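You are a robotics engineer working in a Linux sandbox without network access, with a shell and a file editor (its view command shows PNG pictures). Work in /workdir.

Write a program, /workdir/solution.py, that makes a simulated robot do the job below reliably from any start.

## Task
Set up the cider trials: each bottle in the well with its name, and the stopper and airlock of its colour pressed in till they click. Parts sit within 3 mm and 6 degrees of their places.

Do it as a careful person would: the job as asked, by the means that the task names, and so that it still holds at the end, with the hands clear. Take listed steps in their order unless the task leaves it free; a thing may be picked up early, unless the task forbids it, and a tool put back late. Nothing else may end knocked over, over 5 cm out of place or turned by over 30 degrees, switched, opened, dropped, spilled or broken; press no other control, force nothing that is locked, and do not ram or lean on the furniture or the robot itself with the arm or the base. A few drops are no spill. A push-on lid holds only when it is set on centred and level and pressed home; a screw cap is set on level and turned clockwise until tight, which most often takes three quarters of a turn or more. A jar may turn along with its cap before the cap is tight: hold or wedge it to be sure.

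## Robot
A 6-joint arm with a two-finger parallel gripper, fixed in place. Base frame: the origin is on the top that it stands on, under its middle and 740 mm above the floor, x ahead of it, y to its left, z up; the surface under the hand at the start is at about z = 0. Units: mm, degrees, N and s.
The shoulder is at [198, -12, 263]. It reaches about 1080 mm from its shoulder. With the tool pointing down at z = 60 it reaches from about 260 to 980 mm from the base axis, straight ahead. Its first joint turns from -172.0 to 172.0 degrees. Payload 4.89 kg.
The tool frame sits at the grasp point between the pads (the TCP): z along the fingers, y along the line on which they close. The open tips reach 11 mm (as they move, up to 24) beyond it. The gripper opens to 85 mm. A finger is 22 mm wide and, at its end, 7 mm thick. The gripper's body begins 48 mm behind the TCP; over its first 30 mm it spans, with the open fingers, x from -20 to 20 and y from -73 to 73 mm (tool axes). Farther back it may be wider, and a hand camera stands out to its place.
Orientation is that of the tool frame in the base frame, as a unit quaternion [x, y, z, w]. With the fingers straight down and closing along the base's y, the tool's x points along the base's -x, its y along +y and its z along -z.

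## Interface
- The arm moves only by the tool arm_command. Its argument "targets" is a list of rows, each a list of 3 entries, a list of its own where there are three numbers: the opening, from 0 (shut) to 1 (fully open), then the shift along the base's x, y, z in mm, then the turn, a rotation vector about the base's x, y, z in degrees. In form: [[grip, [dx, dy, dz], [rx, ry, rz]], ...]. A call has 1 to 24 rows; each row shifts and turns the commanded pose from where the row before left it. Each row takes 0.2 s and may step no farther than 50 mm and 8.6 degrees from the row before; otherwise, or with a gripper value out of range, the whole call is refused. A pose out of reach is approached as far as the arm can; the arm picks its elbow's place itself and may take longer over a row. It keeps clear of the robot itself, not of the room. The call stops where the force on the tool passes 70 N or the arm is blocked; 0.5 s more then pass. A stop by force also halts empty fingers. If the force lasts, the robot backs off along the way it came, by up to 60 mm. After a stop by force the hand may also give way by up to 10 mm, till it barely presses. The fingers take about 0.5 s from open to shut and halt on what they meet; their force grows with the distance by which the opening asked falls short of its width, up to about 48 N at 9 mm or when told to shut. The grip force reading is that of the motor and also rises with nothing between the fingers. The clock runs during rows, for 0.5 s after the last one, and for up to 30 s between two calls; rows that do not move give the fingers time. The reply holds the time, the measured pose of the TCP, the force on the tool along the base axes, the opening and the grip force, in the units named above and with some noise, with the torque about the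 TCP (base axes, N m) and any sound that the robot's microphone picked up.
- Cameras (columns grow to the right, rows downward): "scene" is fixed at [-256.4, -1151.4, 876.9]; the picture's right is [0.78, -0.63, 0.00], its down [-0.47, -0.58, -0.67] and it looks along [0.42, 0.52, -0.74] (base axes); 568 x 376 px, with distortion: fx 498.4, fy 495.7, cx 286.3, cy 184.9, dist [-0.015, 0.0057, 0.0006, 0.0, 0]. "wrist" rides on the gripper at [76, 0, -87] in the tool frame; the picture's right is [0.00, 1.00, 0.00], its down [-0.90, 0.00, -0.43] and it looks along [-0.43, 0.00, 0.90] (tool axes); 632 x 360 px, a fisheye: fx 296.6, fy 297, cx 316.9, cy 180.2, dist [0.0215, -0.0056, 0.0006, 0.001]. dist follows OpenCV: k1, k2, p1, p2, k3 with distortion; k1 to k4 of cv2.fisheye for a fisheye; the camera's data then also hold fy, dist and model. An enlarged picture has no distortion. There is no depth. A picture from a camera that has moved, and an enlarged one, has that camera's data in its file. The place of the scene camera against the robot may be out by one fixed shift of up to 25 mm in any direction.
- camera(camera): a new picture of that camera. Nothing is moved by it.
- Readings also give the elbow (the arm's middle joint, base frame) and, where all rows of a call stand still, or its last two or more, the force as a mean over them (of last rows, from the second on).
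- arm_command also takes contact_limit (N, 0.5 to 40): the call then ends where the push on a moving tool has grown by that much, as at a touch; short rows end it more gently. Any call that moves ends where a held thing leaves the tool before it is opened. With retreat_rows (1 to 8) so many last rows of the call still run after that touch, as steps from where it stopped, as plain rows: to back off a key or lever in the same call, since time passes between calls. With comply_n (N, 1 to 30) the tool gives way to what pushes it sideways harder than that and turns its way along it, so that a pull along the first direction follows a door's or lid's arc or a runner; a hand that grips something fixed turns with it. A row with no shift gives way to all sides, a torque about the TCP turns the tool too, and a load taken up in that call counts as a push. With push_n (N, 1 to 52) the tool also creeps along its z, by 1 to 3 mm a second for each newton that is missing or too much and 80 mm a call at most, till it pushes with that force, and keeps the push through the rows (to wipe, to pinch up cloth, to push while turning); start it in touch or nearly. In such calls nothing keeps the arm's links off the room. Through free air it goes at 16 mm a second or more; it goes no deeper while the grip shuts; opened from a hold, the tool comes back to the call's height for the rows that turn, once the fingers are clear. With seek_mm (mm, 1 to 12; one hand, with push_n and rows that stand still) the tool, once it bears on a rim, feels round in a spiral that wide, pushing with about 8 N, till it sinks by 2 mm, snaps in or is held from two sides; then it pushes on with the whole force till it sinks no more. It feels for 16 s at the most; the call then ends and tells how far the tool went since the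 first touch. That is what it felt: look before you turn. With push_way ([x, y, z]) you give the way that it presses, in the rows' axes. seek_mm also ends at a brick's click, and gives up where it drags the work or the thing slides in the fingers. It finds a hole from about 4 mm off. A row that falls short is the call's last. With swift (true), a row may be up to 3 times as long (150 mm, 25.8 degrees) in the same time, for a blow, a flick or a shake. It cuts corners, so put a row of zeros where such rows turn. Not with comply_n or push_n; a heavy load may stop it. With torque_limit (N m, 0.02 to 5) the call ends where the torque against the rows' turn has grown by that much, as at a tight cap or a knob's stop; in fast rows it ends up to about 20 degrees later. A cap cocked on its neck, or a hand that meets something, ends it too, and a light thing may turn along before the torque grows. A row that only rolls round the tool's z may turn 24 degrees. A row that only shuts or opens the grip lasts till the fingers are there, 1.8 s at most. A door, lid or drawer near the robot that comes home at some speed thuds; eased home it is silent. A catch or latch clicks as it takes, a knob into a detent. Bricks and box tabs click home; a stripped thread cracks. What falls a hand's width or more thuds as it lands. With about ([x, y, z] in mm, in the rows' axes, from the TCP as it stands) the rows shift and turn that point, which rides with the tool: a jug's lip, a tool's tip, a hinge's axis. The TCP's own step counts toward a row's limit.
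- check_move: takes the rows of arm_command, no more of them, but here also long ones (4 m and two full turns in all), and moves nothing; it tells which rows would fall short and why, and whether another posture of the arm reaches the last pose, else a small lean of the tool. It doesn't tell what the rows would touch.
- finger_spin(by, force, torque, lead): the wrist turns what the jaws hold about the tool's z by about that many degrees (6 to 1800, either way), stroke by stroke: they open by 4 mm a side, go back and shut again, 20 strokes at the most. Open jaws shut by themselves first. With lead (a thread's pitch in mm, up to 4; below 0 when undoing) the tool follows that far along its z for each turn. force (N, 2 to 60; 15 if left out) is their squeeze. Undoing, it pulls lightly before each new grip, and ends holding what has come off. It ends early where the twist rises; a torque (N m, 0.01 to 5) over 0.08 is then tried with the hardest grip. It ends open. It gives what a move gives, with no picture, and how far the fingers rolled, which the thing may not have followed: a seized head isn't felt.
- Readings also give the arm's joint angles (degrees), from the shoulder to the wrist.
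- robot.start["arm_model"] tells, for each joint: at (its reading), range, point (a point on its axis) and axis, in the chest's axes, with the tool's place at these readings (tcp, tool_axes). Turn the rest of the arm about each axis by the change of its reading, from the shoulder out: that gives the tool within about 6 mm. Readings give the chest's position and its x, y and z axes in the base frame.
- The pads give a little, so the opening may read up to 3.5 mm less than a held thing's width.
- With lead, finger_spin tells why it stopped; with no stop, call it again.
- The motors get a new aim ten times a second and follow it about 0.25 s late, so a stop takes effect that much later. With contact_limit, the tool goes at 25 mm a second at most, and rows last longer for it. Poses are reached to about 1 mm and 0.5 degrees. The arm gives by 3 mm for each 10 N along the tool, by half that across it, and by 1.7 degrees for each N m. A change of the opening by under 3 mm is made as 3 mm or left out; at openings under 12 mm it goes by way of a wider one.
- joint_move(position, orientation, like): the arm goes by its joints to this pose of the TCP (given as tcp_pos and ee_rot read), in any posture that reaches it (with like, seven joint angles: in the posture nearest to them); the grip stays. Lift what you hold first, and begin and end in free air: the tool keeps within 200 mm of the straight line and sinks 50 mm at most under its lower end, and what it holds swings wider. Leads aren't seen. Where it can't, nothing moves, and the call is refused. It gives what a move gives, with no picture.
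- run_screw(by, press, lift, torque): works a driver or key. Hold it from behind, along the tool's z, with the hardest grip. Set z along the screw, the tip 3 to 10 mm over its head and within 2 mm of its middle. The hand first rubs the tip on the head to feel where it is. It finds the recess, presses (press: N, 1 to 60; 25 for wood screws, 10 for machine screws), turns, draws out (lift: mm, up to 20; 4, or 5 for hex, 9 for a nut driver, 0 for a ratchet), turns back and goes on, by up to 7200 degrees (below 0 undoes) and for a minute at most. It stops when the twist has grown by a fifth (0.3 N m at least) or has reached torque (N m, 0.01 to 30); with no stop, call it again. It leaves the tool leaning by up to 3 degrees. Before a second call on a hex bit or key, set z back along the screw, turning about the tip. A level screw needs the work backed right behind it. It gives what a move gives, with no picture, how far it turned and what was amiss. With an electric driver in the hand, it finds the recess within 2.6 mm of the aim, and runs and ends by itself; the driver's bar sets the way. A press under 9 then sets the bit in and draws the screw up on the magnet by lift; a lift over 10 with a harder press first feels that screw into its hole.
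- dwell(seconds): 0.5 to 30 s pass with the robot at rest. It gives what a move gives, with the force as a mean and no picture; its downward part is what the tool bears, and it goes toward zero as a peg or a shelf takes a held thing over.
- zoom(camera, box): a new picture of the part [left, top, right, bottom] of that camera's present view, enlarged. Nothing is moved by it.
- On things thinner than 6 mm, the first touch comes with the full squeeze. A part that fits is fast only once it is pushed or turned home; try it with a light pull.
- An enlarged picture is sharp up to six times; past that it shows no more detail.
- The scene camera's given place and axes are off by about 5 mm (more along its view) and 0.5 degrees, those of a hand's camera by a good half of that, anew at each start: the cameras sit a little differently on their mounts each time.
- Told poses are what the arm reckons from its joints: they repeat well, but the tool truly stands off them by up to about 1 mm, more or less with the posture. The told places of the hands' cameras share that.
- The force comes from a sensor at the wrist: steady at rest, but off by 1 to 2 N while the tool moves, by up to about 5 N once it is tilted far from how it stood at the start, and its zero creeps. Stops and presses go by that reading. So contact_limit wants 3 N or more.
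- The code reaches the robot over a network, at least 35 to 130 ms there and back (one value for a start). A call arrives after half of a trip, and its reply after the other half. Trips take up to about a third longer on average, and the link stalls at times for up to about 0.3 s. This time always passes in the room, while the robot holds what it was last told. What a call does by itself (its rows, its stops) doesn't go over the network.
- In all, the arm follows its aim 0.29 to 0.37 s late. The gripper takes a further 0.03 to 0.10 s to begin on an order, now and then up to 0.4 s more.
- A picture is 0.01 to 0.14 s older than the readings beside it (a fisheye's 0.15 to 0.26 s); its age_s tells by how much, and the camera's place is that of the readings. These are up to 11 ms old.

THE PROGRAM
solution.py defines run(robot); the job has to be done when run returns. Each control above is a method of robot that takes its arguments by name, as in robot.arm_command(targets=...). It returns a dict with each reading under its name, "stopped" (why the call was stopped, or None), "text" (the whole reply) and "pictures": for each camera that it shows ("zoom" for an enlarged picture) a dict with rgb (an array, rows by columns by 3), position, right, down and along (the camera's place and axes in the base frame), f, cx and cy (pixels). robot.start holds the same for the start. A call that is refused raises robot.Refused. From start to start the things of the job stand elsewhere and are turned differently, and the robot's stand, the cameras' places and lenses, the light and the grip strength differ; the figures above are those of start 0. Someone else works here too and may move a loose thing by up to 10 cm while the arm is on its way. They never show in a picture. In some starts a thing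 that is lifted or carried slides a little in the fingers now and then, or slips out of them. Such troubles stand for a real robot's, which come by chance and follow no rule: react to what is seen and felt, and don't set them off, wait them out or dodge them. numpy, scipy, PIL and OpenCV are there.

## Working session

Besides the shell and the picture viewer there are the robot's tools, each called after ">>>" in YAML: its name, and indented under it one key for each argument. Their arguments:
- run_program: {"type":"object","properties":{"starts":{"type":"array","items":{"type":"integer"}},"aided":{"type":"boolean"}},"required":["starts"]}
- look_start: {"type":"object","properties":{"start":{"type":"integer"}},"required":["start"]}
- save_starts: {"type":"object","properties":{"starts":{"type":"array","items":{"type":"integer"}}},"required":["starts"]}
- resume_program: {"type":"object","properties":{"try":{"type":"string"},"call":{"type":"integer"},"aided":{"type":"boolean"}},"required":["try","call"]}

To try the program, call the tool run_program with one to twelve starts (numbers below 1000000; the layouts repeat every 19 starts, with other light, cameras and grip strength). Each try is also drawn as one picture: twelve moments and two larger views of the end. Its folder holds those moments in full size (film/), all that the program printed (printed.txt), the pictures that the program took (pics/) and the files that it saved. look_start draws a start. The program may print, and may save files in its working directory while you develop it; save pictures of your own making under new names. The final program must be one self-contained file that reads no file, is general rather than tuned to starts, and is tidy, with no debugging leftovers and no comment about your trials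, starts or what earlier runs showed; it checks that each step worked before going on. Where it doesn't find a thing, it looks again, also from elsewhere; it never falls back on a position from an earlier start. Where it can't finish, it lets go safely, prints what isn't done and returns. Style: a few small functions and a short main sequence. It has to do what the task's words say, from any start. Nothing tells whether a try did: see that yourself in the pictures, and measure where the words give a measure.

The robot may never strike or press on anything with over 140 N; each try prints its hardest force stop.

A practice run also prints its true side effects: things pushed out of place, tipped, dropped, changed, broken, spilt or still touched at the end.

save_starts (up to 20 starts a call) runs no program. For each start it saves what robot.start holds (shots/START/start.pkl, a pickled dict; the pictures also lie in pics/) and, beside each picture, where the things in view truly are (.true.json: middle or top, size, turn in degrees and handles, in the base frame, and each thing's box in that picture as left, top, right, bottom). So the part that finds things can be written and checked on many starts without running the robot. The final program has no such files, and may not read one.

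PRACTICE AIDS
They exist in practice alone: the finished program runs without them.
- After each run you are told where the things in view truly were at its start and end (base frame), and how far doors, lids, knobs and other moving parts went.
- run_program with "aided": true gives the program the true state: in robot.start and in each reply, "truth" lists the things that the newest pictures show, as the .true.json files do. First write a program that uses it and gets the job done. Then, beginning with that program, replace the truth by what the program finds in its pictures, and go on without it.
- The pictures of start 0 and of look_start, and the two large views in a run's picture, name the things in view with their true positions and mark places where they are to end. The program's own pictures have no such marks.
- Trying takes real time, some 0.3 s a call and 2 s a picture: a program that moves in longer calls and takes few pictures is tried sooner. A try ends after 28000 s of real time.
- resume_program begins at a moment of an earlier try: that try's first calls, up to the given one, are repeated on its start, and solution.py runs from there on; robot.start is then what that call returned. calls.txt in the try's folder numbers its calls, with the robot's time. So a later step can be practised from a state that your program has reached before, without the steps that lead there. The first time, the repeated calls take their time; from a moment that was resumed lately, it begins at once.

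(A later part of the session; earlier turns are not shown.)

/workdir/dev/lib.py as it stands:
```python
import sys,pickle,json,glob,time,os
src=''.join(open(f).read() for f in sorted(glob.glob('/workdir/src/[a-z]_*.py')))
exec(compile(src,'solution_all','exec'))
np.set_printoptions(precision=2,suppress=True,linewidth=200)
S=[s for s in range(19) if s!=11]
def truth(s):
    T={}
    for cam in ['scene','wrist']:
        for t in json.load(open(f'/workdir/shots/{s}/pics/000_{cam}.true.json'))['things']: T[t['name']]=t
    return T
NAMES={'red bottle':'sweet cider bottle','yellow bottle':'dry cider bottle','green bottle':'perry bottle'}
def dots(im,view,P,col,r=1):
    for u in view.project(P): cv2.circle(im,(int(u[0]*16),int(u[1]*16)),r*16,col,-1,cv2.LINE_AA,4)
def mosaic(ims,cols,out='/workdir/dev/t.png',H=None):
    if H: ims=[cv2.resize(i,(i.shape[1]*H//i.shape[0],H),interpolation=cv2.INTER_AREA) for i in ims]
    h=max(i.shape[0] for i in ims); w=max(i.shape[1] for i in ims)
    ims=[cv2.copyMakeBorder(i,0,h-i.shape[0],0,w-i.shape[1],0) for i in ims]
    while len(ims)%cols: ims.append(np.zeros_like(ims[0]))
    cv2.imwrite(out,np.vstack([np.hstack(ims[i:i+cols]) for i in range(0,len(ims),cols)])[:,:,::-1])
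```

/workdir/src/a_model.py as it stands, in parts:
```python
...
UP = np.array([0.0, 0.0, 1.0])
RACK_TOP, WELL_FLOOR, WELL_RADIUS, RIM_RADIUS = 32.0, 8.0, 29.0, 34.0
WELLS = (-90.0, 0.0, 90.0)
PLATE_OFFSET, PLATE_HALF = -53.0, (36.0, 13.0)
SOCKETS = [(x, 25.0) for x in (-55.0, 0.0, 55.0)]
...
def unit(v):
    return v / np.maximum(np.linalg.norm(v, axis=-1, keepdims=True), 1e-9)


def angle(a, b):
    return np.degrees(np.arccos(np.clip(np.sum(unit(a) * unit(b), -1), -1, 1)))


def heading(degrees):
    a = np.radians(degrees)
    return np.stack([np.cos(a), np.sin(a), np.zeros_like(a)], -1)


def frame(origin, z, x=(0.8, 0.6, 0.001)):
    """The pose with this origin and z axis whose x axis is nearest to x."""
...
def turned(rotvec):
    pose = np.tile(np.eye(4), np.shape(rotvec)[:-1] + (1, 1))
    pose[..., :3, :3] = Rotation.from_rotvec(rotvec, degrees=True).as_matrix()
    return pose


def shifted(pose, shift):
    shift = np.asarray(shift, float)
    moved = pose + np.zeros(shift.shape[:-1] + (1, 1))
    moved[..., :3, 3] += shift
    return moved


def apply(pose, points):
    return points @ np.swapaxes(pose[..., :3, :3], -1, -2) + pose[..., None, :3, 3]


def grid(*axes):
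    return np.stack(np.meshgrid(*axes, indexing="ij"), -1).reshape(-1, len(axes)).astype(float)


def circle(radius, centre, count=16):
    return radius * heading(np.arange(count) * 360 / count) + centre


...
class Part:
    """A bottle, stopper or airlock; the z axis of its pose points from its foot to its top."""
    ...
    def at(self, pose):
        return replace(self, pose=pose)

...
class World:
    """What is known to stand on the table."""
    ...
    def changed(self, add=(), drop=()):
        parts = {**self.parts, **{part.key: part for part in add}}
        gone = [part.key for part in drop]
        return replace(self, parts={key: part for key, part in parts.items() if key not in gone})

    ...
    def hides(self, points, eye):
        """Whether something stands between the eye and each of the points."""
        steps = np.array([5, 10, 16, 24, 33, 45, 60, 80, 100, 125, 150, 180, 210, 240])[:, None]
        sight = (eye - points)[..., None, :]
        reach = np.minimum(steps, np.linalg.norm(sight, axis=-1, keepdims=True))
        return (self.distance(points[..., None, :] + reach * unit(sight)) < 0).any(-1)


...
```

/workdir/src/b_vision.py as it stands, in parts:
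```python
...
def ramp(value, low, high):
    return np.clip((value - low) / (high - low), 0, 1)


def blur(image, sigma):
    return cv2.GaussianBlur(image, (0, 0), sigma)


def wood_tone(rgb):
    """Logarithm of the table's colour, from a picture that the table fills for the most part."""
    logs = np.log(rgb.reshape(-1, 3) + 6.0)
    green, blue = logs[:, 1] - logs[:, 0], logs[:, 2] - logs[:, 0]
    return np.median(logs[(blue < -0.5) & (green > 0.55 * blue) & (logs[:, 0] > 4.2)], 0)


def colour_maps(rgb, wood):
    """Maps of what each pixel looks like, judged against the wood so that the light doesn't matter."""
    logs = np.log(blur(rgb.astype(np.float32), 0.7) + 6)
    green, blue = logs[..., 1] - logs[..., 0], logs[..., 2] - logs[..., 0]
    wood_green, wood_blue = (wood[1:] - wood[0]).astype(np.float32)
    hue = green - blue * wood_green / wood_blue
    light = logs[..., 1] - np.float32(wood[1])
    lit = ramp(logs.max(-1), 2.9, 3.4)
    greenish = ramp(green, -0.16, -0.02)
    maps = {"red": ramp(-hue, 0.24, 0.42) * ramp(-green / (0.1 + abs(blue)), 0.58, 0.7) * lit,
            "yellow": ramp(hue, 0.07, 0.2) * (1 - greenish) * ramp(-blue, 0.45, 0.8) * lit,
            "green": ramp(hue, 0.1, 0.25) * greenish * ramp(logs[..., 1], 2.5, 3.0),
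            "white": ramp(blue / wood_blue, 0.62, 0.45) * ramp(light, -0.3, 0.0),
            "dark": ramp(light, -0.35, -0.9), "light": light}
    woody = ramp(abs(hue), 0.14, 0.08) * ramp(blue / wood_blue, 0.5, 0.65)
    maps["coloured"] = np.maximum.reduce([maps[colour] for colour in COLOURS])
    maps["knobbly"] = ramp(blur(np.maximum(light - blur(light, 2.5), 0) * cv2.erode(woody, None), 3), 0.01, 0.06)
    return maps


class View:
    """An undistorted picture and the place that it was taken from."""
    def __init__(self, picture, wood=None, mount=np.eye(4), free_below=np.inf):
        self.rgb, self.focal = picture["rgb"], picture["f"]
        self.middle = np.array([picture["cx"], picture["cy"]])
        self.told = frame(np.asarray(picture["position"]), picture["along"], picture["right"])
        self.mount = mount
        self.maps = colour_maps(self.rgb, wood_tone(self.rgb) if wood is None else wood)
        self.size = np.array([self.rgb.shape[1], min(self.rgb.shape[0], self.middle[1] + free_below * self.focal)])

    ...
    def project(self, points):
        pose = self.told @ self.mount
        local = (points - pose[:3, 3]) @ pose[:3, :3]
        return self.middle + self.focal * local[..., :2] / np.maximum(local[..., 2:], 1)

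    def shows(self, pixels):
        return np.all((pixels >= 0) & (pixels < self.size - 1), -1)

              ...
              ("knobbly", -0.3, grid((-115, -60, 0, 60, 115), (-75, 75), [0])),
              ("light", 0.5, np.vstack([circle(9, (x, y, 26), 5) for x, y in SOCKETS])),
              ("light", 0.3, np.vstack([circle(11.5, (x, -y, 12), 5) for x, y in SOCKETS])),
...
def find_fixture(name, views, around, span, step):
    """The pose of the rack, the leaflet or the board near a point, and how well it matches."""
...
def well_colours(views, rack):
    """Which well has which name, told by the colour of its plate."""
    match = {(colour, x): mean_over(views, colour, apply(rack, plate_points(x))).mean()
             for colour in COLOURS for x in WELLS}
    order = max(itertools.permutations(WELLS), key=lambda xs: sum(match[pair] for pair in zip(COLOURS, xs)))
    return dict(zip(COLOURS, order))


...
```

>>> run_program:
  starts: [1,2,3,4,5,6,7,9]
  aided: true

```text
start 1: the program ran to its end; ended at 82 s after 56 calls; force stops 0; side effects: none; picture: runs/012_start1/film.png
truly, at the start (base frame, mm): sweet cider bottle middle [379.0, -359.0, 68.0], turned 102.0 degrees; dry cider bottle middle [426.0, -263.0, 68.0], turned 77.0 degrees; perry bottle middle [138.0, -613.0, 68.0], turned 138.0 degrees; red stopper middle [222.0, -668.0, 13.0], turned -153.0 degrees; red airlock middle [363.0, -436.0, 16.0], turned 116.0 degrees; yellow stopper middle [192.0, -921.0, 13.0], turned 152.0 degrees; yellow airlock middle [135.0, -511.0, 16.0], turned 34.0 degrees; green stopper middle [376.0, -686.0, 13.0], turned 79.0 degrees; green airlock middle [124.0, -786.0, 16.0], turned -135.0 degrees; airlock board middle [235.0, -765.0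, 13.0], turned -90.0 degrees; leaflet middle [528.0, -727.0, 133.0], turned -88.0 degrees
truly, at the end (base frame, mm): sweet cider bottle middle [379.0, -359.0, 68.0], turned 102.0 degrees; dry cider bottle middle [426.0, -263.0, 68.0], turned 77.0 degrees; perry bottle middle [138.0, -613.0, 68.0], turned 138.0 degrees; red stopper middle [222.0, -668.0, 13.0], turned -153.0 degrees; red airlock middle [363.0, -436.0, 16.0], turned 116.0 degrees; yellow stopper middle [192.0, -921.0, 13.0], turned 152.0 degrees; yellow airlock middle [135.0, -511.0, 16.0], turned 34.0 degrees; green stopper middle [376.0, -686.0, 13.0], turned 79.0 degrees; green airlock middle [124.0, -786.0, 16.0], turned -135.0 degrees; airlock board middle [235.0, -765.0, 13.0], turned -90.0 degrees

start 2: the program ran to its end; ended at 75 s after 56 calls; force stops 0; side effects: none; picture: runs/012_start2/film.png
truly, at the start (base frame, mm): sweet cider bottle middle [342.0, -202.0, 68.0], turned -107.0 degrees; dry cider bottle middle [347.0, -393.0, 68.0], turned 9.0 degrees; perry bottle middle [107.0, -399.0, 68.0], turned -124.0 degrees; red stopper middle [368.0, -471.0, 13.0], turned -19.0 degrees; red airlock middle [81.0, -557.0, 16.0], turned -126.0 degrees; yellow stopper middle [111.0, -473.0, 13.0], turned -33.0 degrees; yellow airlock middle [205.0, -494.0, 50.0], turned 160.0 degrees; green stopper middle [46.0, -703.0, 13.0], turned -42.0 degrees; green airlock middle [295.0, -682.0, 16.0], turned -147.0 degrees; leaflet middle [472.0, -752.0, 133.0], turned -91.0 degrees; airlock board middle [185.0, -665.0, 13.0], turned -90.0 degrees
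truly, at the end (base frame, mm): sweet cider bottle middle [342.0, -202.0, 68.0], turned -107.0 degrees; dry cider bottle middle [347.0, -393.0, 68.0], turned 9.0 degrees; perry bottle middle [107.0, -399.0, 68.0], turned -124.0 degrees; red stopper middle [368.0, -471.0, 13.0], turned -19.0 degrees; red airlock middle [81.0, -557.0, 16.0], turned -126.0 degrees; yellow stopper middle [111.0, -473.0, 13.0], turned -33.0 degrees; yellow airlock middle [205.0, -494.0, 50.0], turned 160.0 degrees; green stopper middle [46.0, -703.0, 13.0], turned -42.0 degrees; green airlock middle [295.0, -682.0, 16.0], turned -147.0 degrees; airlock board middle [185.0, -665.0, 13.0], turned -90.0 degrees; leaflet middle [472.0, -752.0, 133.0], turned -91.0 degrees

start 3: the program ran to its end; ended at 83 s after 56 calls; force stops 0; side effects: none; picture: runs/012_start3/film.png
truly, at the start (base frame, mm): sweet cider bottle middle [549.0, -216.0, 68.0], turned -22.0 degrees; dry cider bottle middle [403.0, -34.0, 68.0], turned -163.0 degrees; perry bottle middle [390.0, -427.0, 68.0], turned 18.0 degrees; red stopper middle [735.0, -324.0, 13.0], turned -29.0 degrees; red airlock middle [662.0, -613.0, 16.0], turned -144.0 degrees; yellow stopper middle [629.0, -247.0, 13.0], turned -77.0 degrees; yellow airlock middle [566.0, -570.0, 16.0], turned 108.0 degrees; green stopper middle [574.0, -473.0, 12.0], turned -28.0 degrees; green airlock middle [790.0, -576.0, 16.0], turned -104.0 degrees
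truly, at the end (base frame, mm): sweet cider bottle middle [549.0, -216.0, 68.0], turned -22.0 degrees; dry cider bottle middle [403.0, -34.0, 68.0], turned -163.0 degrees; perry bottle middle [390.0, -427.0, 68.0], turned 18.0 degrees; red stopper middle [735.0, -324.0, 13.0], turned -29.0 degrees; red airlock middle [662.0, -613.0, 16.0], turned -144.0 degrees; yellow stopper middle [629.0, -247.0, 13.0], turned -77.0 degrees; yellow airlock middle [566.0, -570.0, 16.0], turned 108.0 degrees; green stopper middle [574.0, -473.0, 12.0], turned -28.0 degrees; green airlock middle [790.0, -576.0, 16.0], turned -104.0 degrees; airlock board middle [677.0, -474.0, 13.0], turned -40.0 degrees; leaflet middle [876.0, -258.0, 133.0], turned -44.0 degrees

start 4: the program ran to its end; ended at 88 s after 56 calls; force stops 0; side effects: none; picture: runs/012_start4/film.png
truly, at the start (base frame, mm): sweet cider bottle middle [318.0, -265.0, 68.0], turned 5.0 degrees; dry cider bottle middle [211.0, -149.0, 68.0], turned -170.0 degrees; perry bottle middle [208.0, -317.0, 68.0], turned 137.0 degrees; red stopper middle [316.0, -531.0, 13.0], turned -48.0 degrees; red airlock middle [355.0, -853.0, 16.0], turned -52.0 degrees; yellow stopper middle [97.0, -868.0, 13.0], turned -159.0 degrees; yellow airlock middle [385.0, -537.0, 16.0], turned 89.0 degrees; green stopper middle [112.0, -514.0, 13.0], turned 80.0 degrees; green airlock middle [243.0, -896.0, 18.0], turned -153.0 degrees
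truly, at the end (base frame, mm): sweet cider bottle middle [318.0, -265.0, 68.0], turned 5.0 degrees; dry cider bottle middle [211.0, -149.0, 68.0], turned -170.0 degrees; perry bottle middle [208.0, -317.0, 68.0], turned 137.0 degrees; red stopper middle [316.0, -531.0, 13.0], turned -48.0 degrees; red airlock middle [355.0, -853.0, 16.0], turned -52.0 degrees; yellow stopper middle [97.0, -868.0, 13.0], turned -159.0 degrees; yellow airlock middle [385.0, -537.0, 16.0], turned 89.0 degrees; green stopper middle [112.0, -514.0, 13.0], turned 80.0 degrees; green airlock middle [243.0, -896.0, 18.0], turned -153.0 degrees; airlock board middle [245.0, -781.0, 13.0], turned -92.0 degrees; leaflet middle [531.0, -749.0, 133.0], turned -86.0 degrees

start 5: the program ran to its end; ended at 80 s after 56 calls; force stops 0; side effects: none; picture: runs/012_start5/film.png
truly, at the start (base frame, mm): sweet cider bottle middle [144.0, -478.0, 68.0], turned -57.0 degrees; dry cider bottle middle [188.0, -366.0, 68.0], turned 24.0 degrees; perry bottle middle [470.0, -361.0, 68.0], turned -92.0 degrees; red stopper middle [180.0, -554.0, 13.0], turned -107.0 degrees; red airlock middle [169.0, -824.0, 16.0], turned -110.0 degrees; yellow stopper middle [412.0, -694.0, 13.0], turned -8.0 degrees; yellow airlock middle [245.0, -766.0, 16.0], turned -180.0 degrees; green stopper middle [298.0, -616.0, 13.0], turned 121.0 degrees; green airlock middle [373.0, -841.0, 16.0], turned -170.0 degrees; demerara jar middle [635.0, -10.0, 63.0], turned -96.0 degrees
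truly, at the end (base frame, mm): sweet cider bottle middle [144.0, -478.0, 68.0], turned -57.0 degrees; dry cider bottle middle [188.0, -366.0, 68.0], turned 24.0 degrees; perry bottle middle [470.0, -361.0, 68.0], turned -92.0 degrees; red stopper middle [180.0, -554.0, 13.0], turned -107.0 degrees; red airlock middle [169.0, -824.0, 16.0], turned -110.0 degrees; yellow stopper middle [412.0, -694.0, 13.0], turned -8.0 degrees; yellow airlock middle [245.0, -766.0, 16.0], turned -180.0 degrees; green stopper middle [298.0, -616.0, 13.0], turned 121.0 degrees; green airlock middle [373.0, -841.0, 16.0], turned -170.0 degrees; airlock board middle [308.0, -734.0, 13.0], turned -87.0 degrees; leaflet middle [587.0, -640.0, 133.0], turned -94.0 degrees

start 6: the program ran to its end; ended at 82 s after 56 calls; force stops 0; side effects: none; picture: runs/012_start6/film.png
truly, at the start (base frame, mm): sweet cider bottle middle [152.0, -386.0, 68.0], turned 174.0 degrees; dry cider bottle middle [-36.0, -534.0, 68.0], turned -167.0 degrees; perry bottle middle [450.0, -418.0, 68.0], turned -134.0 degrees; red stopper middle [256.0, -823.0, 13.0], turned -1.0 degrees; red airlock middle [58.0, -912.0, 16.0], turned -39.0 degrees; yellow stopper middle [339.0, -710.0, 13.0], turned -122.0 degrees; yellow airlock middle [105.0, -758.0, 16.0], turned -85.0 degrees; green stopper middle [264.0, -913.0, 13.0], turned 154.0 degrees; green airlock middle [311.0, -815.0, 16.0], turned -121.0 degrees; airlock board middle [176.0, -863.0, 13.0], turned -88.0 degrees
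truly, at the end (base frame, mm): sweet cider bottle middle [152.0, -386.0, 68.0], turned 174.0 degrees; dry cider bottle middle [-36.0, -534.0, 68.0], turned -167.0 degrees; perry bottle middle [450.0, -418.0, 68.0], turned -134.0 degrees; red stopper middle [256.0, -823.0, 13.0], turned -1.0 degrees; red airlock middle [58.0, -912.0, 16.0], turned -39.0 degrees; yellow stopper middle [339.0, -710.0, 13.0], turned -122.0 degrees; yellow airlock middle [105.0, -758.0, 16.0], turned -85.0 degrees; green stopper middle [264.0, -913.0, 13.0], turned 154.0 degrees; green airlock middle [311.0, -815.0, 16.0], turned -121.0 degrees; leaflet middle [488.0, -852.0, 133.0], turned -92.0 degrees; airlock board middle [176.0, -863.0, 13.0], turned -88.0 degrees

start 7: the program ran to its end; ended at 86 s after 56 calls; force stops 0; side effects: none; picture: runs/012_start7/film.png
truly, at the start (base frame, mm): sweet cider bottle middle [277.0, -516.0, 68.0], turned 85.0 degrees; dry cider bottle middle [9.0, -574.0, 68.0], turned -154.0 degrees; perry bottle middle [315.0, -379.0, 68.0], turned 109.0 degrees; red stopper middle [267.0, -584.0, 13.0], turned 21.0 degrees; red airlock middle [228.0, -714.0, 16.0], turned -163.0 degrees; yellow stopper middle [59.0, -676.0, 13.0], turned 17.0 degrees; yellow airlock middle [46.0, -764.0, 16.0], turned -117.0 degrees; green stopper middle [239.0, -918.0, 13.0], turned -145.0 degrees; green airlock middle [-3.0, -710.0, 16.0], turned 53.0 degrees
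truly, at the end (base frame, mm): sweet cider bottle middle [277.0, -516.0, 68.0], turned 85.0 degrees; dry cider bottle middle [9.0, -574.0, 68.0], turned -154.0 degrees; perry bottle middle [315.0, -379.0, 68.0], turned 109.0 degrees; red stopper middle [267.0, -584.0, 13.0], turned 21.0 degrees; red airlock middle [228.0, -714.0, 16.0], turned -163.0 degrees; yellow stopper middle [59.0, -676.0, 13.0], turned 17.0 degrees; yellow airlock middle [46.0, -764.0, 16.0], turned -117.0 degrees; green stopper middle [239.0, -918.0, 13.0], turned -145.0 degrees; green airlock middle [-3.0, -710.0, 16.0], turned 53.0 degrees; airlock board middle [135.0, -815.0, 13.0], turned -90.0 degrees; leaflet middle [394.0, -869.0, 133.0], turned -91.0 degrees

start 9: the program ran to its end; ended at 77 s after 56 calls; force stops 0; side effects: none; picture: runs/012_start9/film.png
truly, at the start (base frame, mm): sweet cider bottle middle [181.0, -317.0, 68.0], turned -174.0 degrees; dry cider bottle middle [91.0, -386.0, 68.0], turned 9.0 degrees; perry bottle middle [324.0, -431.0, 68.0], turned -138.0 degrees; red stopper middle [-75.0, -598.0, 13.0], turned -20.0 degrees; red airlock middle [179.0, -1011.0, 16.0], turned -63.0 degrees; yellow stopper middle [245.0, -676.0, 13.0], turned -39.0 degrees; yellow airlock middle [189.0, -892.0, 16.0], turned -84.0 degrees; green stopper middle [24.0, -593.0, 13.0], turned -88.0 degrees; green airlock middle [125.0, -814.0, 21.0], turned 81.0 degrees; airlock board middle [66.0, -869.0, 13.0], turned -89.0 degrees
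truly, at the end (base frame, mm): sweet cider bottle middle [181.0, -317.0, 68.0], turned -174.0 degrees; dry cider bottle middle [91.0, -386.0, 68.0], turned 9.0 degrees; perry bottle middle [324.0, -431.0, 68.0], turned -138.0 degrees; red stopper middle [-75.0, -598.0, 13.0], turned -20.0 degrees; red airlock middle [179.0, -1011.0, 16.0], turned -63.0 degrees; yellow stopper middle [245.0, -676.0, 13.0], turned -39.0 degrees; yellow airlock middle [189.0, -892.0, 16.0], turned -84.0 degrees; green stopper middle [24.0, -593.0, 13.0], turned -88.0 degrees; green airlock middle [125.0, -814.0, 21.0], turned 81.0 degrees; airlock board middle [66.0, -869.0, 13.0], turned -89.0 degrees; leaflet middle [414.0, -922.0, 133.0], turned -85.0 degrees
```

>>> run_program:
  starts: [10,12,13,14,15,16,17,18]
  aided: true

```text
start 10: the program ran to its end; ended at 82 s after 56 calls; force stops 0; side effects: none; picture: runs/013_start10/film.png
truly, at the start (base frame, mm): sweet cider bottle middle [274.0, -178.0, 68.0], turned -110.0 degrees; dry cider bottle middle [74.0, -342.0, 68.0], turned -136.0 degrees; perry bottle middle [329.0, -281.0, 68.0], turned -156.0 degrees; red stopper middle [291.0, -516.0, 13.0], turned -155.0 degrees; red airlock middle [278.0, -429.0, 16.0], turned 102.0 degrees; yellow stopper middle [-19.0, -554.0, 13.0], turned -12.0 degrees; yellow airlock middle [186.0, -558.0, 24.0], turned -71.0 degrees; green stopper middle [16.0, -421.0, 13.0], turned 32.0 degrees; green airlock middle [34.0, -641.0, 16.0], turned -109.0 degrees; demerara jar middle [535.0, 40.0, 63.0], turned -96.0 degrees
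truly, at the end (base frame, mm): sweet cider bottle middle [274.0, -178.0, 68.0], turned -110.0 degrees; dry cider bottle middle [74.0, -342.0, 68.0], turned -136.0 degrees; perry bottle middle [329.0, -281.0, 68.0], turned -156.0 degrees; red stopper middle [291.0, -516.0, 13.0], turned -155.0 degrees; red airlock middle [278.0, -429.0, 16.0], turned 102.0 degrees; yellow stopper middle [-19.0, -554.0, 13.0], turned -12.0 degrees; yellow airlock middle [186.0, -558.0, 24.0], turned -71.0 degrees; green stopper middle [16.0, -421.0, 13.0], turned 32.0 degrees; green airlock middle [34.0, -641.0, 16.0], turned -109.0 degrees; airlock board middle [185.0, -665.0, 13.0], turned -90.0 degrees; leaflet middle [428.0, -752.0, 133.0], turned -92.0 degrees

start 12: the program ran to its end; ended at 74 s after 56 calls; force stops 0; side effects: none; picture: runs/013_start12/film.png
truly, at the start (base frame, mm): sweet cider bottle middle [299.0, -458.0, 68.0], turned 158.0 degrees; dry cider bottle middle [-36.0, -442.0, 68.0], turned 148.0 degrees; perry bottle middle [18.0, -554.0, 68.0], turned 174.0 degrees; red stopper middle [101.0, -969.0, 13.0], turned -39.0 degrees; red airlock middle [310.0, -577.0, 16.0], turned 166.0 degrees; yellow stopper middle [146.0, -894.0, 19.0], turned -26.0 degrees; yellow airlock middle [71.0, -766.0, 16.0], turned -124.0 degrees; green stopper middle [48.0, -867.0, 13.0], turned -130.0 degrees; green airlock middle [47.0, -661.0, 16.0], turned 80.0 degrees; airlock board middle [142.0, -821.0, 13.0], turned -89.0 degrees
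truly, at the end (base frame, mm): sweet cider bottle middle [299.0, -458.0, 68.0], turned 158.0 degrees; dry cider bottle middle [-36.0, -442.0, 68.0], turned 148.0 degrees; perry bottle middle [18.0, -554.0, 68.0], turned 174.0 degrees; red airlock middle [310.0, -577.0, 16.0], turned 166.0 degrees; yellow stopper middle [146.0, -894.0, 19.0], turned -26.0 degrees; yellow airlock middle [71.0, -766.0, 16.0], turned -124.0 degrees; green stopper middle [48.0, -867.0, 13.0], turned -130.0 degrees; green airlock middle [47.0, -661.0, 16.0], turned 80.0 degrees; airlock board middle [142.0, -821.0, 13.0], turned -89.0 degrees; leaflet middle [366.0, -861.0, 133.0], turned -80.0 degrees

start 13: the program ran to its end; ended at 78 s after 56 calls; force stops 0; side effects: none; picture: runs/013_start13/film.png
truly, at the start (base frame, mm): sweet cider bottle middle [411.0, -382.0, 68.0], turned -106.0 degrees; dry cider bottle middle [124.0, -301.0, 68.0], turned -25.0 degrees; perry bottle middle [408.0, -474.0, 68.0], turned -100.0 degrees; red stopper middle [305.0, -676.0, 13.0], turned -52.0 degrees; red airlock middle [391.0, -567.0, 16.0], turned 142.0 degrees; yellow stopper middle [61.0, -745.0, 13.0], turned 83.0 degrees; yellow airlock middle [117.0, -407.0, 16.0], turned -162.0 degrees; green stopper middle [261.0, -646.0, 17.0], turned 110.0 degrees; green airlock middle [80.0, -655.0, 16.0], turned -34.0 degrees; airlock board middle [205.0, -731.0, 13.0], turned -99.0 degrees
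truly, at the end (base frame, mm): sweet cider bottle middle [411.0, -382.0, 68.0], turned -106.0 degrees; dry cider bottle middle [124.0, -301.0, 68.0], turned -25.0 degrees; perry bottle middle [408.0, -474.0, 68.0], turned -100.0 degrees; red stopper middle [305.0, -676.0, 13.0], turned -52.0 degrees; red airlock middle [391.0, -567.0, 16.0], turned 142.0 degrees; yellow stopper middle [61.0, -745.0, 13.0], turned 83.0 degrees; yellow airlock middle [117.0, -407.0, 16.0], turned -162.0 degrees; green stopper middle [261.0, -646.0, 17.0], turned 110.0 degrees; green airlock middle [80.0, -655.0, 16.0], turned -34.0 degrees; airlock board middle [205.0, -731.0, 13.0], turned -99.0 degrees

start 14: the program ran to its end; ended at 77 s after 56 calls; force stops 0; side effects: none; picture: runs/013_start14/film.png
truly, at the start (base frame, mm): sweet cider bottle middle [300.0, -179.0, 68.0], turned 140.0 degrees; dry cider bottle middle [438.0, -85.0, 68.0], turned -99.0 degrees; perry bottle middle [365.0, -38.0, 68.0], turned -40.0 degrees; red stopper middle [610.0, -675.0, 13.0], turned 113.0 degrees; red airlock middle [720.0, -438.0, 16.0], turned -80.0 degrees; yellow stopper middle [672.0, -403.0, 13.0], turned -39.0 degrees; yellow airlock middle [768.0, -478.0, 16.0], turned 38.0 degrees; green stopper middle [708.0, -631.0, 13.0], turned -99.0 degrees; green airlock middle [577.0, -219.0, 16.0], turned -129.0 degrees; leaflet middle [854.0, -321.0, 133.0], turned -47.0 degrees; demerara jar middle [385.0, 230.0, 63.0], turned -51.0 degrees
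truly, at the end (base frame, mm): sweet cider bottle middle [300.0, -179.0, 68.0], turned 140.0 degrees; dry cider bottle middle [438.0, -85.0, 68.0], turned -99.0 degrees; perry bottle middle [365.0, -38.0, 68.0], turned -40.0 degrees; red stopper middle [610.0, -675.0, 13.0], turned 113.0 degrees; red airlock middle [720.0, -438.0, 16.0], turned -80.0 degrees; yellow stopper middle [672.0, -403.0, 13.0], turned -39.0 degrees; yellow airlock middle [768.0, -478.0, 16.0], turned 38.0 degrees; green stopper middle [708.0, -631.0, 13.0], turned -99.0 degrees; green airlock middle [577.0, -219.0, 16.0], turned -129.0 degrees; airlock board middle [636.0, -516.0, 13.0], turned -45.0 degrees; leaflet middle [854.0, -321.0, 133.0], turned -47.0 degrees

start 15: the program ran to its end; ended at 78 s after 56 calls; force stops 0; side effects: none; picture: runs/013_start15/film.png
truly, at the start (base frame, mm): sweet cider bottle middle [392.0, -257.0, 68.0], turned -27.0 degrees; dry cider bottle middle [169.0, -386.0, 68.0], turned -112.0 degrees; perry bottle middle [200.0, -242.0, 68.0], turned 119.0 degrees; red stopper middle [475.0, -389.0, 13.0], turned 179.0 degrees; red airlock middle [240.0, -711.0, 48.0], turned 104.0 degrees; yellow stopper middle [187.0, -545.0, 13.0], turned 102.0 degrees; yellow airlock middle [185.0, -487.0, 16.0], turned 145.0 degrees; green stopper middle [359.0, -651.0, 13.0], turned -147.0 degrees; green airlock middle [128.0, -659.0, 16.0], turned 71.0 degrees; airlock board middle [239.0, -734.0, 13.0], turned -73.0 degrees
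truly, at the end (base frame, mm): sweet cider bottle middle [392.0, -257.0, 68.0], turned -27.0 degrees; dry cider bottle middle [169.0, -386.0, 68.0], turned -112.0 degrees; perry bottle middle [200.0, -242.0, 68.0], turned 119.0 degrees; red airlock middle [240.0, -711.0, 48.0], turned 104.0 degrees; yellow stopper middle [187.0, -545.0, 13.0], turned 102.0 degrees; yellow airlock middle [185.0, -487.0, 16.0], turned 145.0 degrees; green stopper middle [359.0, -651.0, 13.0], turned -147.0 degrees; green airlock middle [128.0, -659.0, 16.0], turned 71.0 degrees; airlock board middle [239.0, -734.0, 13.0], turned -73.0 degrees; leaflet middle [547.0, -692.0, 133.0], turned -89.0 degrees

start 16: the program ran to its end; ended at 82 s after 56 calls; force stops 0; side effects: none; picture: runs/013_start16/film.png
truly, at the start (base frame, mm): sweet cider bottle middle [384.0, 35.0, 68.0], turned -123.0 degrees; dry cider bottle middle [193.0, -234.0, 68.0], turned 5.0 degrees; perry bottle middle [343.0, -380.0, 68.0], turned 2.0 degrees; red stopper middle [544.0, -164.0, 13.0], turned 137.0 degrees; red airlock middle [738.0, -445.0, 16.0], turned -130.0 degrees; yellow stopper middle [534.0, -104.0, 13.0], turned 21.0 degrees; yellow airlock middle [683.0, -370.0, 16.0], turned 34.0 degrees; green stopper middle [601.0, -349.0, 12.0], turned 2.0 degrees; green airlock middle [618.0, -538.0, 16.0], turned -42.0 degrees
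truly, at the end (base frame, mm): dry cider bottle middle [193.0, -234.0, 68.0], turned 5.0 degrees; perry bottle middle [343.0, -380.0, 68.0], turned 2.0 degrees; red stopper middle [544.0, -164.0, 13.0], turned 137.0 degrees; red airlock middle [738.0, -445.0, 16.0], turned -130.0 degrees; yellow stopper middle [534.0, -104.0, 13.0], turned 21.0 degrees; yellow airlock middle [683.0, -370.0, 16.0], turned 34.0 degrees; green stopper middle [601.0, -349.0, 12.0], turned 2.0 degrees; green airlock middle [618.0, -538.0, 16.0], turned -42.0 degrees; airlock board middle [651.0, -452.0, 13.0], turned -42.0 degrees; leaflet middle [858.0, -371.0, 133.0], turned -43.0 degrees

start 17: the program ran to its end; ended at 86 s after 56 calls; force stops 0; side effects: none; picture: runs/013_start17/film.png
truly, at the start (base frame, mm): sweet cider bottle middle [544.0, -65.0, 68.0], turned 85.0 degrees; dry cider bottle middle [378.0, 106.0, 68.0], turned -156.0 degrees; perry bottle middle [286.0, -183.0, 68.0], turned 169.0 degrees; red stopper middle [805.0, -381.0, 13.0], turned -148.0 degrees; red airlock middle [687.0, -187.0, 16.0], turned 107.0 degrees; yellow stopper middle [542.0, -410.0, 13.0], turned 42.0 degrees; yellow airlock middle [739.0, -625.0, 16.0], turned 56.0 degrees; green stopper middle [837.0, -581.0, 13.0], turned -77.0 degrees; green airlock middle [620.0, -190.0, 16.0], turned -113.0 degrees
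truly, at the end (base frame, mm): sweet cider bottle middle [544.0, -65.0, 68.0], turned 85.0 degrees; dry cider bottle middle [378.0, 106.0, 68.0], turned -156.0 degrees; perry bottle middle [286.0, -183.0, 68.0], turned 169.0 degrees; red stopper middle [805.0, -381.0, 13.0], turned -148.0 degrees; red airlock middle [687.0, -187.0, 16.0], turned 107.0 degrees; yellow stopper middle [542.0, -410.0, 13.0], turned 42.0 degrees; yellow airlock middle [739.0, -625.0, 16.0], turned 56.0 degrees; green stopper middle [837.0, -581.0, 13.0], turned -77.0 degrees; green airlock middle [620.0, -190.0, 16.0], turned -113.0 degrees; airlock board middle [742.0, -462.0, 13.0], turned -34.0 degrees; leaflet middle [945.0, -281.0, 133.0], turned -41.0 degrees

start 18: the program ran to its end; ended at 81 s after 56 calls; force stops 0; side effects: none; picture: runs/013_start18/film.png
truly, at the start (base frame, mm): sweet cider bottle middle [221.0, -250.0, 68.0], turned 49.0 degrees; dry cider bottle middle [443.0, -59.0, 68.0], turned -179.0 degrees; perry bottle middle [390.0, 30.0, 68.0], turned 135.0 degrees; red stopper middle [342.0, -317.0, 13.0], turned 85.0 degrees; red airlock middle [637.0, -387.0, 16.0], turned -73.0 degrees; yellow stopper middle [755.0, -388.0, 13.0], turned -26.0 degrees; yellow airlock middle [422.0, -210.0, 37.0], turned -122.0 degrees; green stopper middle [585.0, -216.0, 13.0], turned 156.0 degrees; green airlock middle [594.0, -391.0, 16.0], turned -6.0 degrees; leaflet middle [853.0, -249.0, 133.0], turned -49.0 degrees
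truly, at the end (base frame, mm): sweet cider bottle middle [221.0, -250.0, 68.0], turned 49.0 degrees; dry cider bottle middle [443.0, -59.0, 68.0], turned -179.0 degrees; red stopper middle [342.0, -317.0, 13.0], turned 85.0 degrees; red airlock middle [637.0, -387.0, 16.0], turned -73.0 degrees; yellow stopper middle [755.0, -388.0, 13.0], turned -26.0 degrees; yellow airlock middle [422.0, -210.0, 37.0], turned -122.0 degrees; green stopper middle [585.0, -216.0, 13.0], turned 156.0 degrees; green airlock middle [594.0, -391.0, 16.0], turned -6.0 degrees; airlock board middle [559.0, -496.0, 13.0], turned -45.0 degrees; leaflet middle [853.0, -249.0, 133.0], turned -49.0 degrees
```

```bash
cd /workdir; ls runs; df -h . | tail -1
```

```text
002_start1
003_start1
004_start1
005_start1
006_start1
007_start1
008_start1
009_start1
010_start0
010_start14
010_start16
011_start0
011_start8
012_start1
012_start2
012_start3
012_start4
012_start5
012_start6
012_start7
012_start9
013_start10
013_start12
013_start13
013_start14
013_start15
013_start16
013_start17
013_start18
/dev/vda        252G  2.5G   79G   4% /
```

```bash
cd /workdir; cat > src/c_fit.py <<'E'


# ---------------------------------------------------------------- fitting an outline to a picture's edges

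def motion(step):
    """The pose that shifts by the first three numbers and turns by the last three."""
    return shifted(turned(step[..., 3:]), step[..., :3])


def rim(view, points):
    """The boundary of a convex body as the view sees it: points on it and their outward directions."""
    pixels = view.project(points)
    order = cv2.convexHull(pixels.astype(np.float32), returnPoints=False)[:, 0]
    order = np.append(order, order[0])
    sides = np.diff(pixels[order], axis=0)
    run = np.r_[0, np.cumsum(np.linalg.norm(sides, axis=1))]
    along = np.arange(0.5, run[-1], max(1.5 * view.scale(points[0]), 2))
    spots = np.column_stack([np.interp(along, run, column) for column in points[order].T])
    return spots, unit(sides[np.searchsorted(run, along) - 1] @ ((0, -1), (1, 0)))


def part_outline(part, view):
    """The part's silhouette and its opening as stretches of (look inside, points, outward directions)."""
    rims = [rim(view, apply(part.pose, np.vstack([circle(r, h * UP, 48) for h, r in piece[1:]])))
            for piece in part.kind.pieces]
    stretches = []
    for piece, (points, normals) in zip(part.kind.pieces, rims):
        beside = view.project(points) + 0.6 * view.scale(part.centre) * normals
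        free = np.all([np.sum((beside[:, None] - view.project(others)) * outward, -1).max(1) > 0
                       for others, outward in rims], 0)
        stretches.append((part.colour if piece[0] else "shade", points[free], normals[free]))
    if part.kind.hole and angle(part.axis, view.eye - part.centre) < 48:
        height, radius = part.kind.hole
        stretches.append(("shade", *rim(view, apply(part.pose, circle(radius, height * UP, 48)))))
    return stretches


def rack_outline(wells, pose, view):
    plate = grid((-1, 1), (-1, 1), [0]) * (*PLATE_HALF, 0) + (0, PLATE_OFFSET, PLATE_TOP)
    return ([(colour, *rim(view, apply(pose, plate + (x, 0, 0)))) for colour, x in wells.items()]
            + [("shine", *rim(view, apply(pose, circle(RIM_RADIUS, (x, 0, RIM_TOP), 64)))) for x in WELLS])


def crossings(view, look, points, normals, reach):
    """Edges with this look on their inner side: which point each is near, its offset in mm, its strength."""
    scale = view.scale(points)
    stride = max(scale.mean() / 3, 1)
    count = int(reach * scale.mean() / stride) + 4
    steps = np.arange(-count, count + 1) * stride
    spots = (view.project(points)[:, None] + steps[:, None] * normals[:, None]).astype(np.float32)
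    rgb, inside = (cv2.remap(image, spots, None, cv2.INTER_LINEAR, borderMode=cv2.BORDER_REPLICATE)
                   for image in (view.smooth, view.maps[look]))
    slope = np.linalg.norm(rgb[:, 2:] - rgb[:, :-2], axis=-1)
    before, here, after = slope[:, 1:-3], slope[:, 2:-2], slope[:, 3:-1]
    strength = (ramp(here / (np.linalg.norm(rgb[:, 3:-3], axis=-1) + 40), 0.02, 0.16) * (here > before) * (here >= after)
                * ramp(inside[:, :-6] + inside[:, 1:-5] - inside[:, 5:-1] - inside[:, 6:], 0.2, 0.9))
    offset = steps[3:-3] + stride * (before - after) / np.minimum(2 * (before + after) - 4 * here, -1e-6)
    index, step = np.nonzero(strength)
    return index, offset[index, step] / scale[index], strength[index, step]


def sensitivity(view, points, normals, pivot):
    """How far each point moves along its normal for a motion of the thing and for one of the camera."""
    camera = view.told @ view.mount
    local = apply(np.linalg.inv(camera), points)
    push = np.column_stack([normals, -np.sum(normals * local[:, :2], 1) / local[:, 2]])
    pull, lever = push @ camera[:3, :3].T @ pivot[:3, :3], apply(np.linalg.inv(pivot), points)
    return np.hstack([pull, np.radians(np.cross(lever, pull)), -push, -np.radians(np.cross(local, push))])


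def gather_edges(views, outline, pose, pivot, world, reach):
    slopes, edges, count = [np.zeros((0, 12))], [np.zeros((3, 0))], 0
    for view in views:
        for look, points, normals in outline(pose, view):
            seen = view.shows(view.project(points)) & ~world.hides(points, view.eye)
            if seen.any():
                index, offset, strength = crossings(view, look, points[seen], normals[seen], reach)
                slopes.append(sensitivity(view, points[seen], normals[seen], pivot))
                edges.append([index + count, offset, strength])
                count += seen.sum()
    index, offset, strength = np.hstack(edges)
    return np.vstack(slopes), index.astype(int), offset, strength


def fit_outline(views, outline, pose, world, spread, reach, pivot=None, mount_spread=(1e-3,) * 6):
    """Moves the pose, and the camera on its mount, till the outline lies on edges.

    The spreads say how far each may plausibly move (mm and degrees, in the pivot's axes).
    Gives the new pose and the share of the visible outline that lies on an edge.
    """
    pivot = pose if pivot is None else pivot
    first, mount, state = np.linalg.inv(pivot) @ pose, views[0].mount, np.zeros(12)
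    stiffness = 1 / np.r_[spread, mount_spread] ** 2
    for width in np.geomspace(reach / 2, 0.5, 7):
        slopes, index, offset, strength = gather_edges(views, outline, pose, pivot @ motion(state[:6]), world, 3 * width)
        step = np.zeros(12)
        for _ in range(4):
            pull = strength * np.exp(-0.5 * ((offset - (slopes @ step)[index]) / width) ** 2)
            total, moment = (np.bincount(index, values, len(slopes)) for values in (pull, pull * offset))
            trust = 1 / (total + 0.2) / (1 + width ** 2)
            step = np.linalg.solve(slopes.T * total * trust @ slopes + np.diag(stiffness),
                                   slopes.T @ (moment * trust) - stiffness * state)
        state += step
        pose = pivot @ motion(state[:6]) @ first
        for view in views:
            view.mount = mount @ motion(state[6:])
    return pose, np.sum(total > 0.15) / (len(slopes) + 10)


def fit_part(part, views, world, spread=(10, 10, 10, 20, 20, 20), reach=6, pivot=None):
    pose, support = fit_outline(views, lambda pose, view: part_outline(part.at(pose), view),
                                part.pose, world.changed(drop=[part]), spread, reach, pivot)
    return part.at(pose), support
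E
python3 - <<'E'
s=open('src/b_vision.py').read()
s=s.replace('''            "dark": ramp(light, -0.35, -0.9), "light": light}''','''            "dark": ramp(light, -0.35, -0.9), "shine": light, "shade": -light}''')
s=s.replace('("light", 0.','("shine", 0.')
s=s.replace('''        self.mount = mount
''','''        self.mount, self.smooth = mount, blur(self.rgb.astype(np.float32), 0.8)
''')
s=s.replace('''    def shows(self, pixels):''','''    def scale(self, points):
        """Pixels to the millimetre at these points."""
        return self.focal / np.maximum((points - self.eye) @ self.told[:3, 2], 20)

    def shows(self, pixels):''')
open('src/b_vision.py','w').write(s)
s=open('src/a_model.py').read()
s=s.replace('''PLATE_OFFSET, PLATE_HALF = -53.0, (36.0, 13.0)''','''PLATE_OFFSET, PLATE_HALF, PLATE_TOP, RIM_TOP = -53.0, (36.0, 13.0), 32.0, 32.0''')
open('src/a_model.py','w').write(s)
E
cat >> dev/lib.py <<'E'
from functools import partial
def data(s): return pickle.load(open(glob.glob(f'/workdir/runs/01[123]_start{s}/views.pkl')[0],'rb'))
def true_part(kind,c,T):
    n=f'{c} {kind.name}'; t=T[NAMES.get(n,n)]; tl=np.radians(t['tilt'])
    return Part(kind,c,frame(np.array(t['centre']),-np.sin(tl)*heading(t['yaw'])+np.cos(tl)*UP))
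def draw(view,stretches,col=(0,255,255),im=None):
    im=view.rgb.copy() if im is None else im
    for _,p,n in stretches: dots(im,view,p,col)
    return im
def yaw_of(T): return np.degrees(np.arctan2(T[1,0],T[0,0]))
E
cat > dev/t_rack.py <<'E'
from lib import *
rows=[];out={}
for s in S:
    D=data(s); sc=D['scene']; t=time.time()
    P=sc['position']-sc['along']*sc['position'][2]/sc['along'][2]
    R0,m=find_fixture('rack',[View(sc)],P,400,14)
    wood=wood_tone(np.vstack([p['rgb'] for p in D['survey']]))
    V=[View(p,wood,free_below=.12) for p in D['survey']]; C=[View(p,wood,free_below=.12) for p in D['rack']]
    R,m=find_fixture('rack',V,R0[:3,3],50,10); wells=well_colours(V,R); W=World({},{})
    R2,sup=fit_outline(C,partial(rack_outline,wells),R,W,(20,20,2,.2,.2,5),10,mount_spread=(3,3,3,.5,.5,.5))
    mt=C[0].mount
    sl,ix,off,st=gather_edges(C,partial(rack_outline,wells),R2,R2,W,1.5)
    print(s,round(m,2),(R2-R)[:2,3],R2[:3,3],round(yaw_of(R2),2),round(sup,2),'mount',mt[:3,3],Rotation.from_matrix(mt[:3,:3]).as_rotvec(degrees=True),'res',np.median(abs(off)).round(2),round(time.time()-t,1))
    out[s]=(R2,mt,wood,wells)
    for k,v in enumerate(C):
        for j,(look,p,n) in enumerate(rack_outline(wells,R2,v)):
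            ix,off,st=crossings(v,look,p,n,2); J=sensitivity(v,p,n,R2); loc=apply(np.linalg.inv(R2),p)
            for i,o,w in zip(ix,off,st):
                if w>.5 and abs(o)<1.5: rows.append([s,k,j,o,*loc[i],*J[i]])
    if s==0: mosaic([draw(v,rack_outline(wells,R2,v)) for v in C],2)
pickle.dump(out,open('dev/calib.pkl','wb')); np.save('dev/rackrows.npy',rows)
E
python3 dev/t_rack.py
```

```text
0 1.5 [3.58 2.3 ] [ 154.18 -549.49    4.38] -89.53 1.0 mount [-0.68 -0.22  3.33] [-0.07  0.25 -0.27] res 0.11 1.0
1 1.5 [-3.06  1.77] [ 253.78 -500.54    4.61] -89.69 1.0 mount [ 1.33  1.41 -3.53] [ 0.3   0.03 -0.35] res 0.08 0.9
2 1.42 [-0.04 -4.63] [ 206.11 -400.82    4.16] -89.68 0.96 mount [0.66 0.29 2.56] [ 0.32 -0.17 -0.33] res 0.12 0.8
3 1.5 [ 0.23 -2.65] [ 497.77 -279.92    4.33] -45.23 1.0 mount [ 0.57 -1.1  -1.38] [ 0.02 -0.17  0.2 ] res 0.1 0.8
4 1.5 [-4.33 -5.86] [ 255.81 -499.51    4.27] -90.01 0.99 mount [-3.21 -1.   -1.83] [ 0.25 -0.13 -0.08] res 0.1 0.8
5 1.5 [-0.05 -3.63] [ 304.34 -450.1     4.21] -89.86 1.0 mount [-0.55  2.48  0.52] [ 0.32 -0.23 -0.26] res 0.09 0.8
6 1.5 [1.01 0.39] [ 205.99 -599.51    5.12] -90.05 1.0 mount [3.62 0.56 0.58] [ 0.03 -0.15 -0.34] res 0.06 0.8
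7 1.5 [ 1.34 -0.05] [ 152.69 -549.88    3.73] -90.44 1.0 mount [-0.14  2.39 -0.11] [ 0.1  -0.02  0.44] res 0.15 0.8
8 1.5 [-3.81  0.54] [ 305.46 -550.54    4.15] -89.07 0.98 mount [ 1.95 -1.78 -0.46] [ 0.07 -0.11 -1.11] res 0.14 0.8
9 1.5 [ 1.05 -3.25] [ 154.87 -598.52    5.16] -89.7 1.0 mount [ 0.51  1.12 -5.16] [-0.1  -0.23 -0.5 ] res 0.1 0.8
10 1.5 [-1.9  -0.98] [ 203.21 -398.69    4.41] -89.18 1.0 mount [ 1.61 -3.28 -0.08] [-0.06  0.01 -0.55] res 0.12 0.8
12 1.5 [2.47 1.38] [ 156.33 -549.79    4.43] -89.93 1.0 mount [-1.3  -0.34  4.4 ] [ 0.03  0.31 -0.03] res 0.04 0.8
13 1.48 [-2.42  2.87] [ 255.34 -451.6     4.12] -89.78 1.0 mount [ 1.52 -0.57  5.51] [0.54 0.05 0.18] res 0.07 0.8
14 1.49 [-5.55 -2.25] [ 462.25 -313.65    4.06] -45.83 1.0 mount [ 0.66 -1.39 -5.14] [0.32 0.   0.97] res 0.11 0.8
15 1.5 [1.03 5.16] [ 304.6  -448.97    4.09] -89.69 1.0 mount [ 0.01  1.31 -0.13] [ 0.    0.25 -0.25] res 0.1 0.8
16 1.49 [ 3.51 -4.53] [ 460.81 -244.37    4.  ] -44.93 0.99 mount [-0.2  -0.1   1.92] [ 0.17 -0.37  0.1 ] res 0.08 0.8
17 1.5 [ 1.64 -1.96] [ 532.87 -241.44    4.75] -44.27 0.99 mount [ 1.43 -2.65  3.61] [ 0.05 -0.06 -0.63] res 0.08 0.9
18 1.41 [0.95 4.87] [ 427.98 -209.63    4.45] -44.71 0.93 mount [-1.38  2.09  3.47] [-0.03  0.16 -0.2 ] res 0.08 0.8
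```

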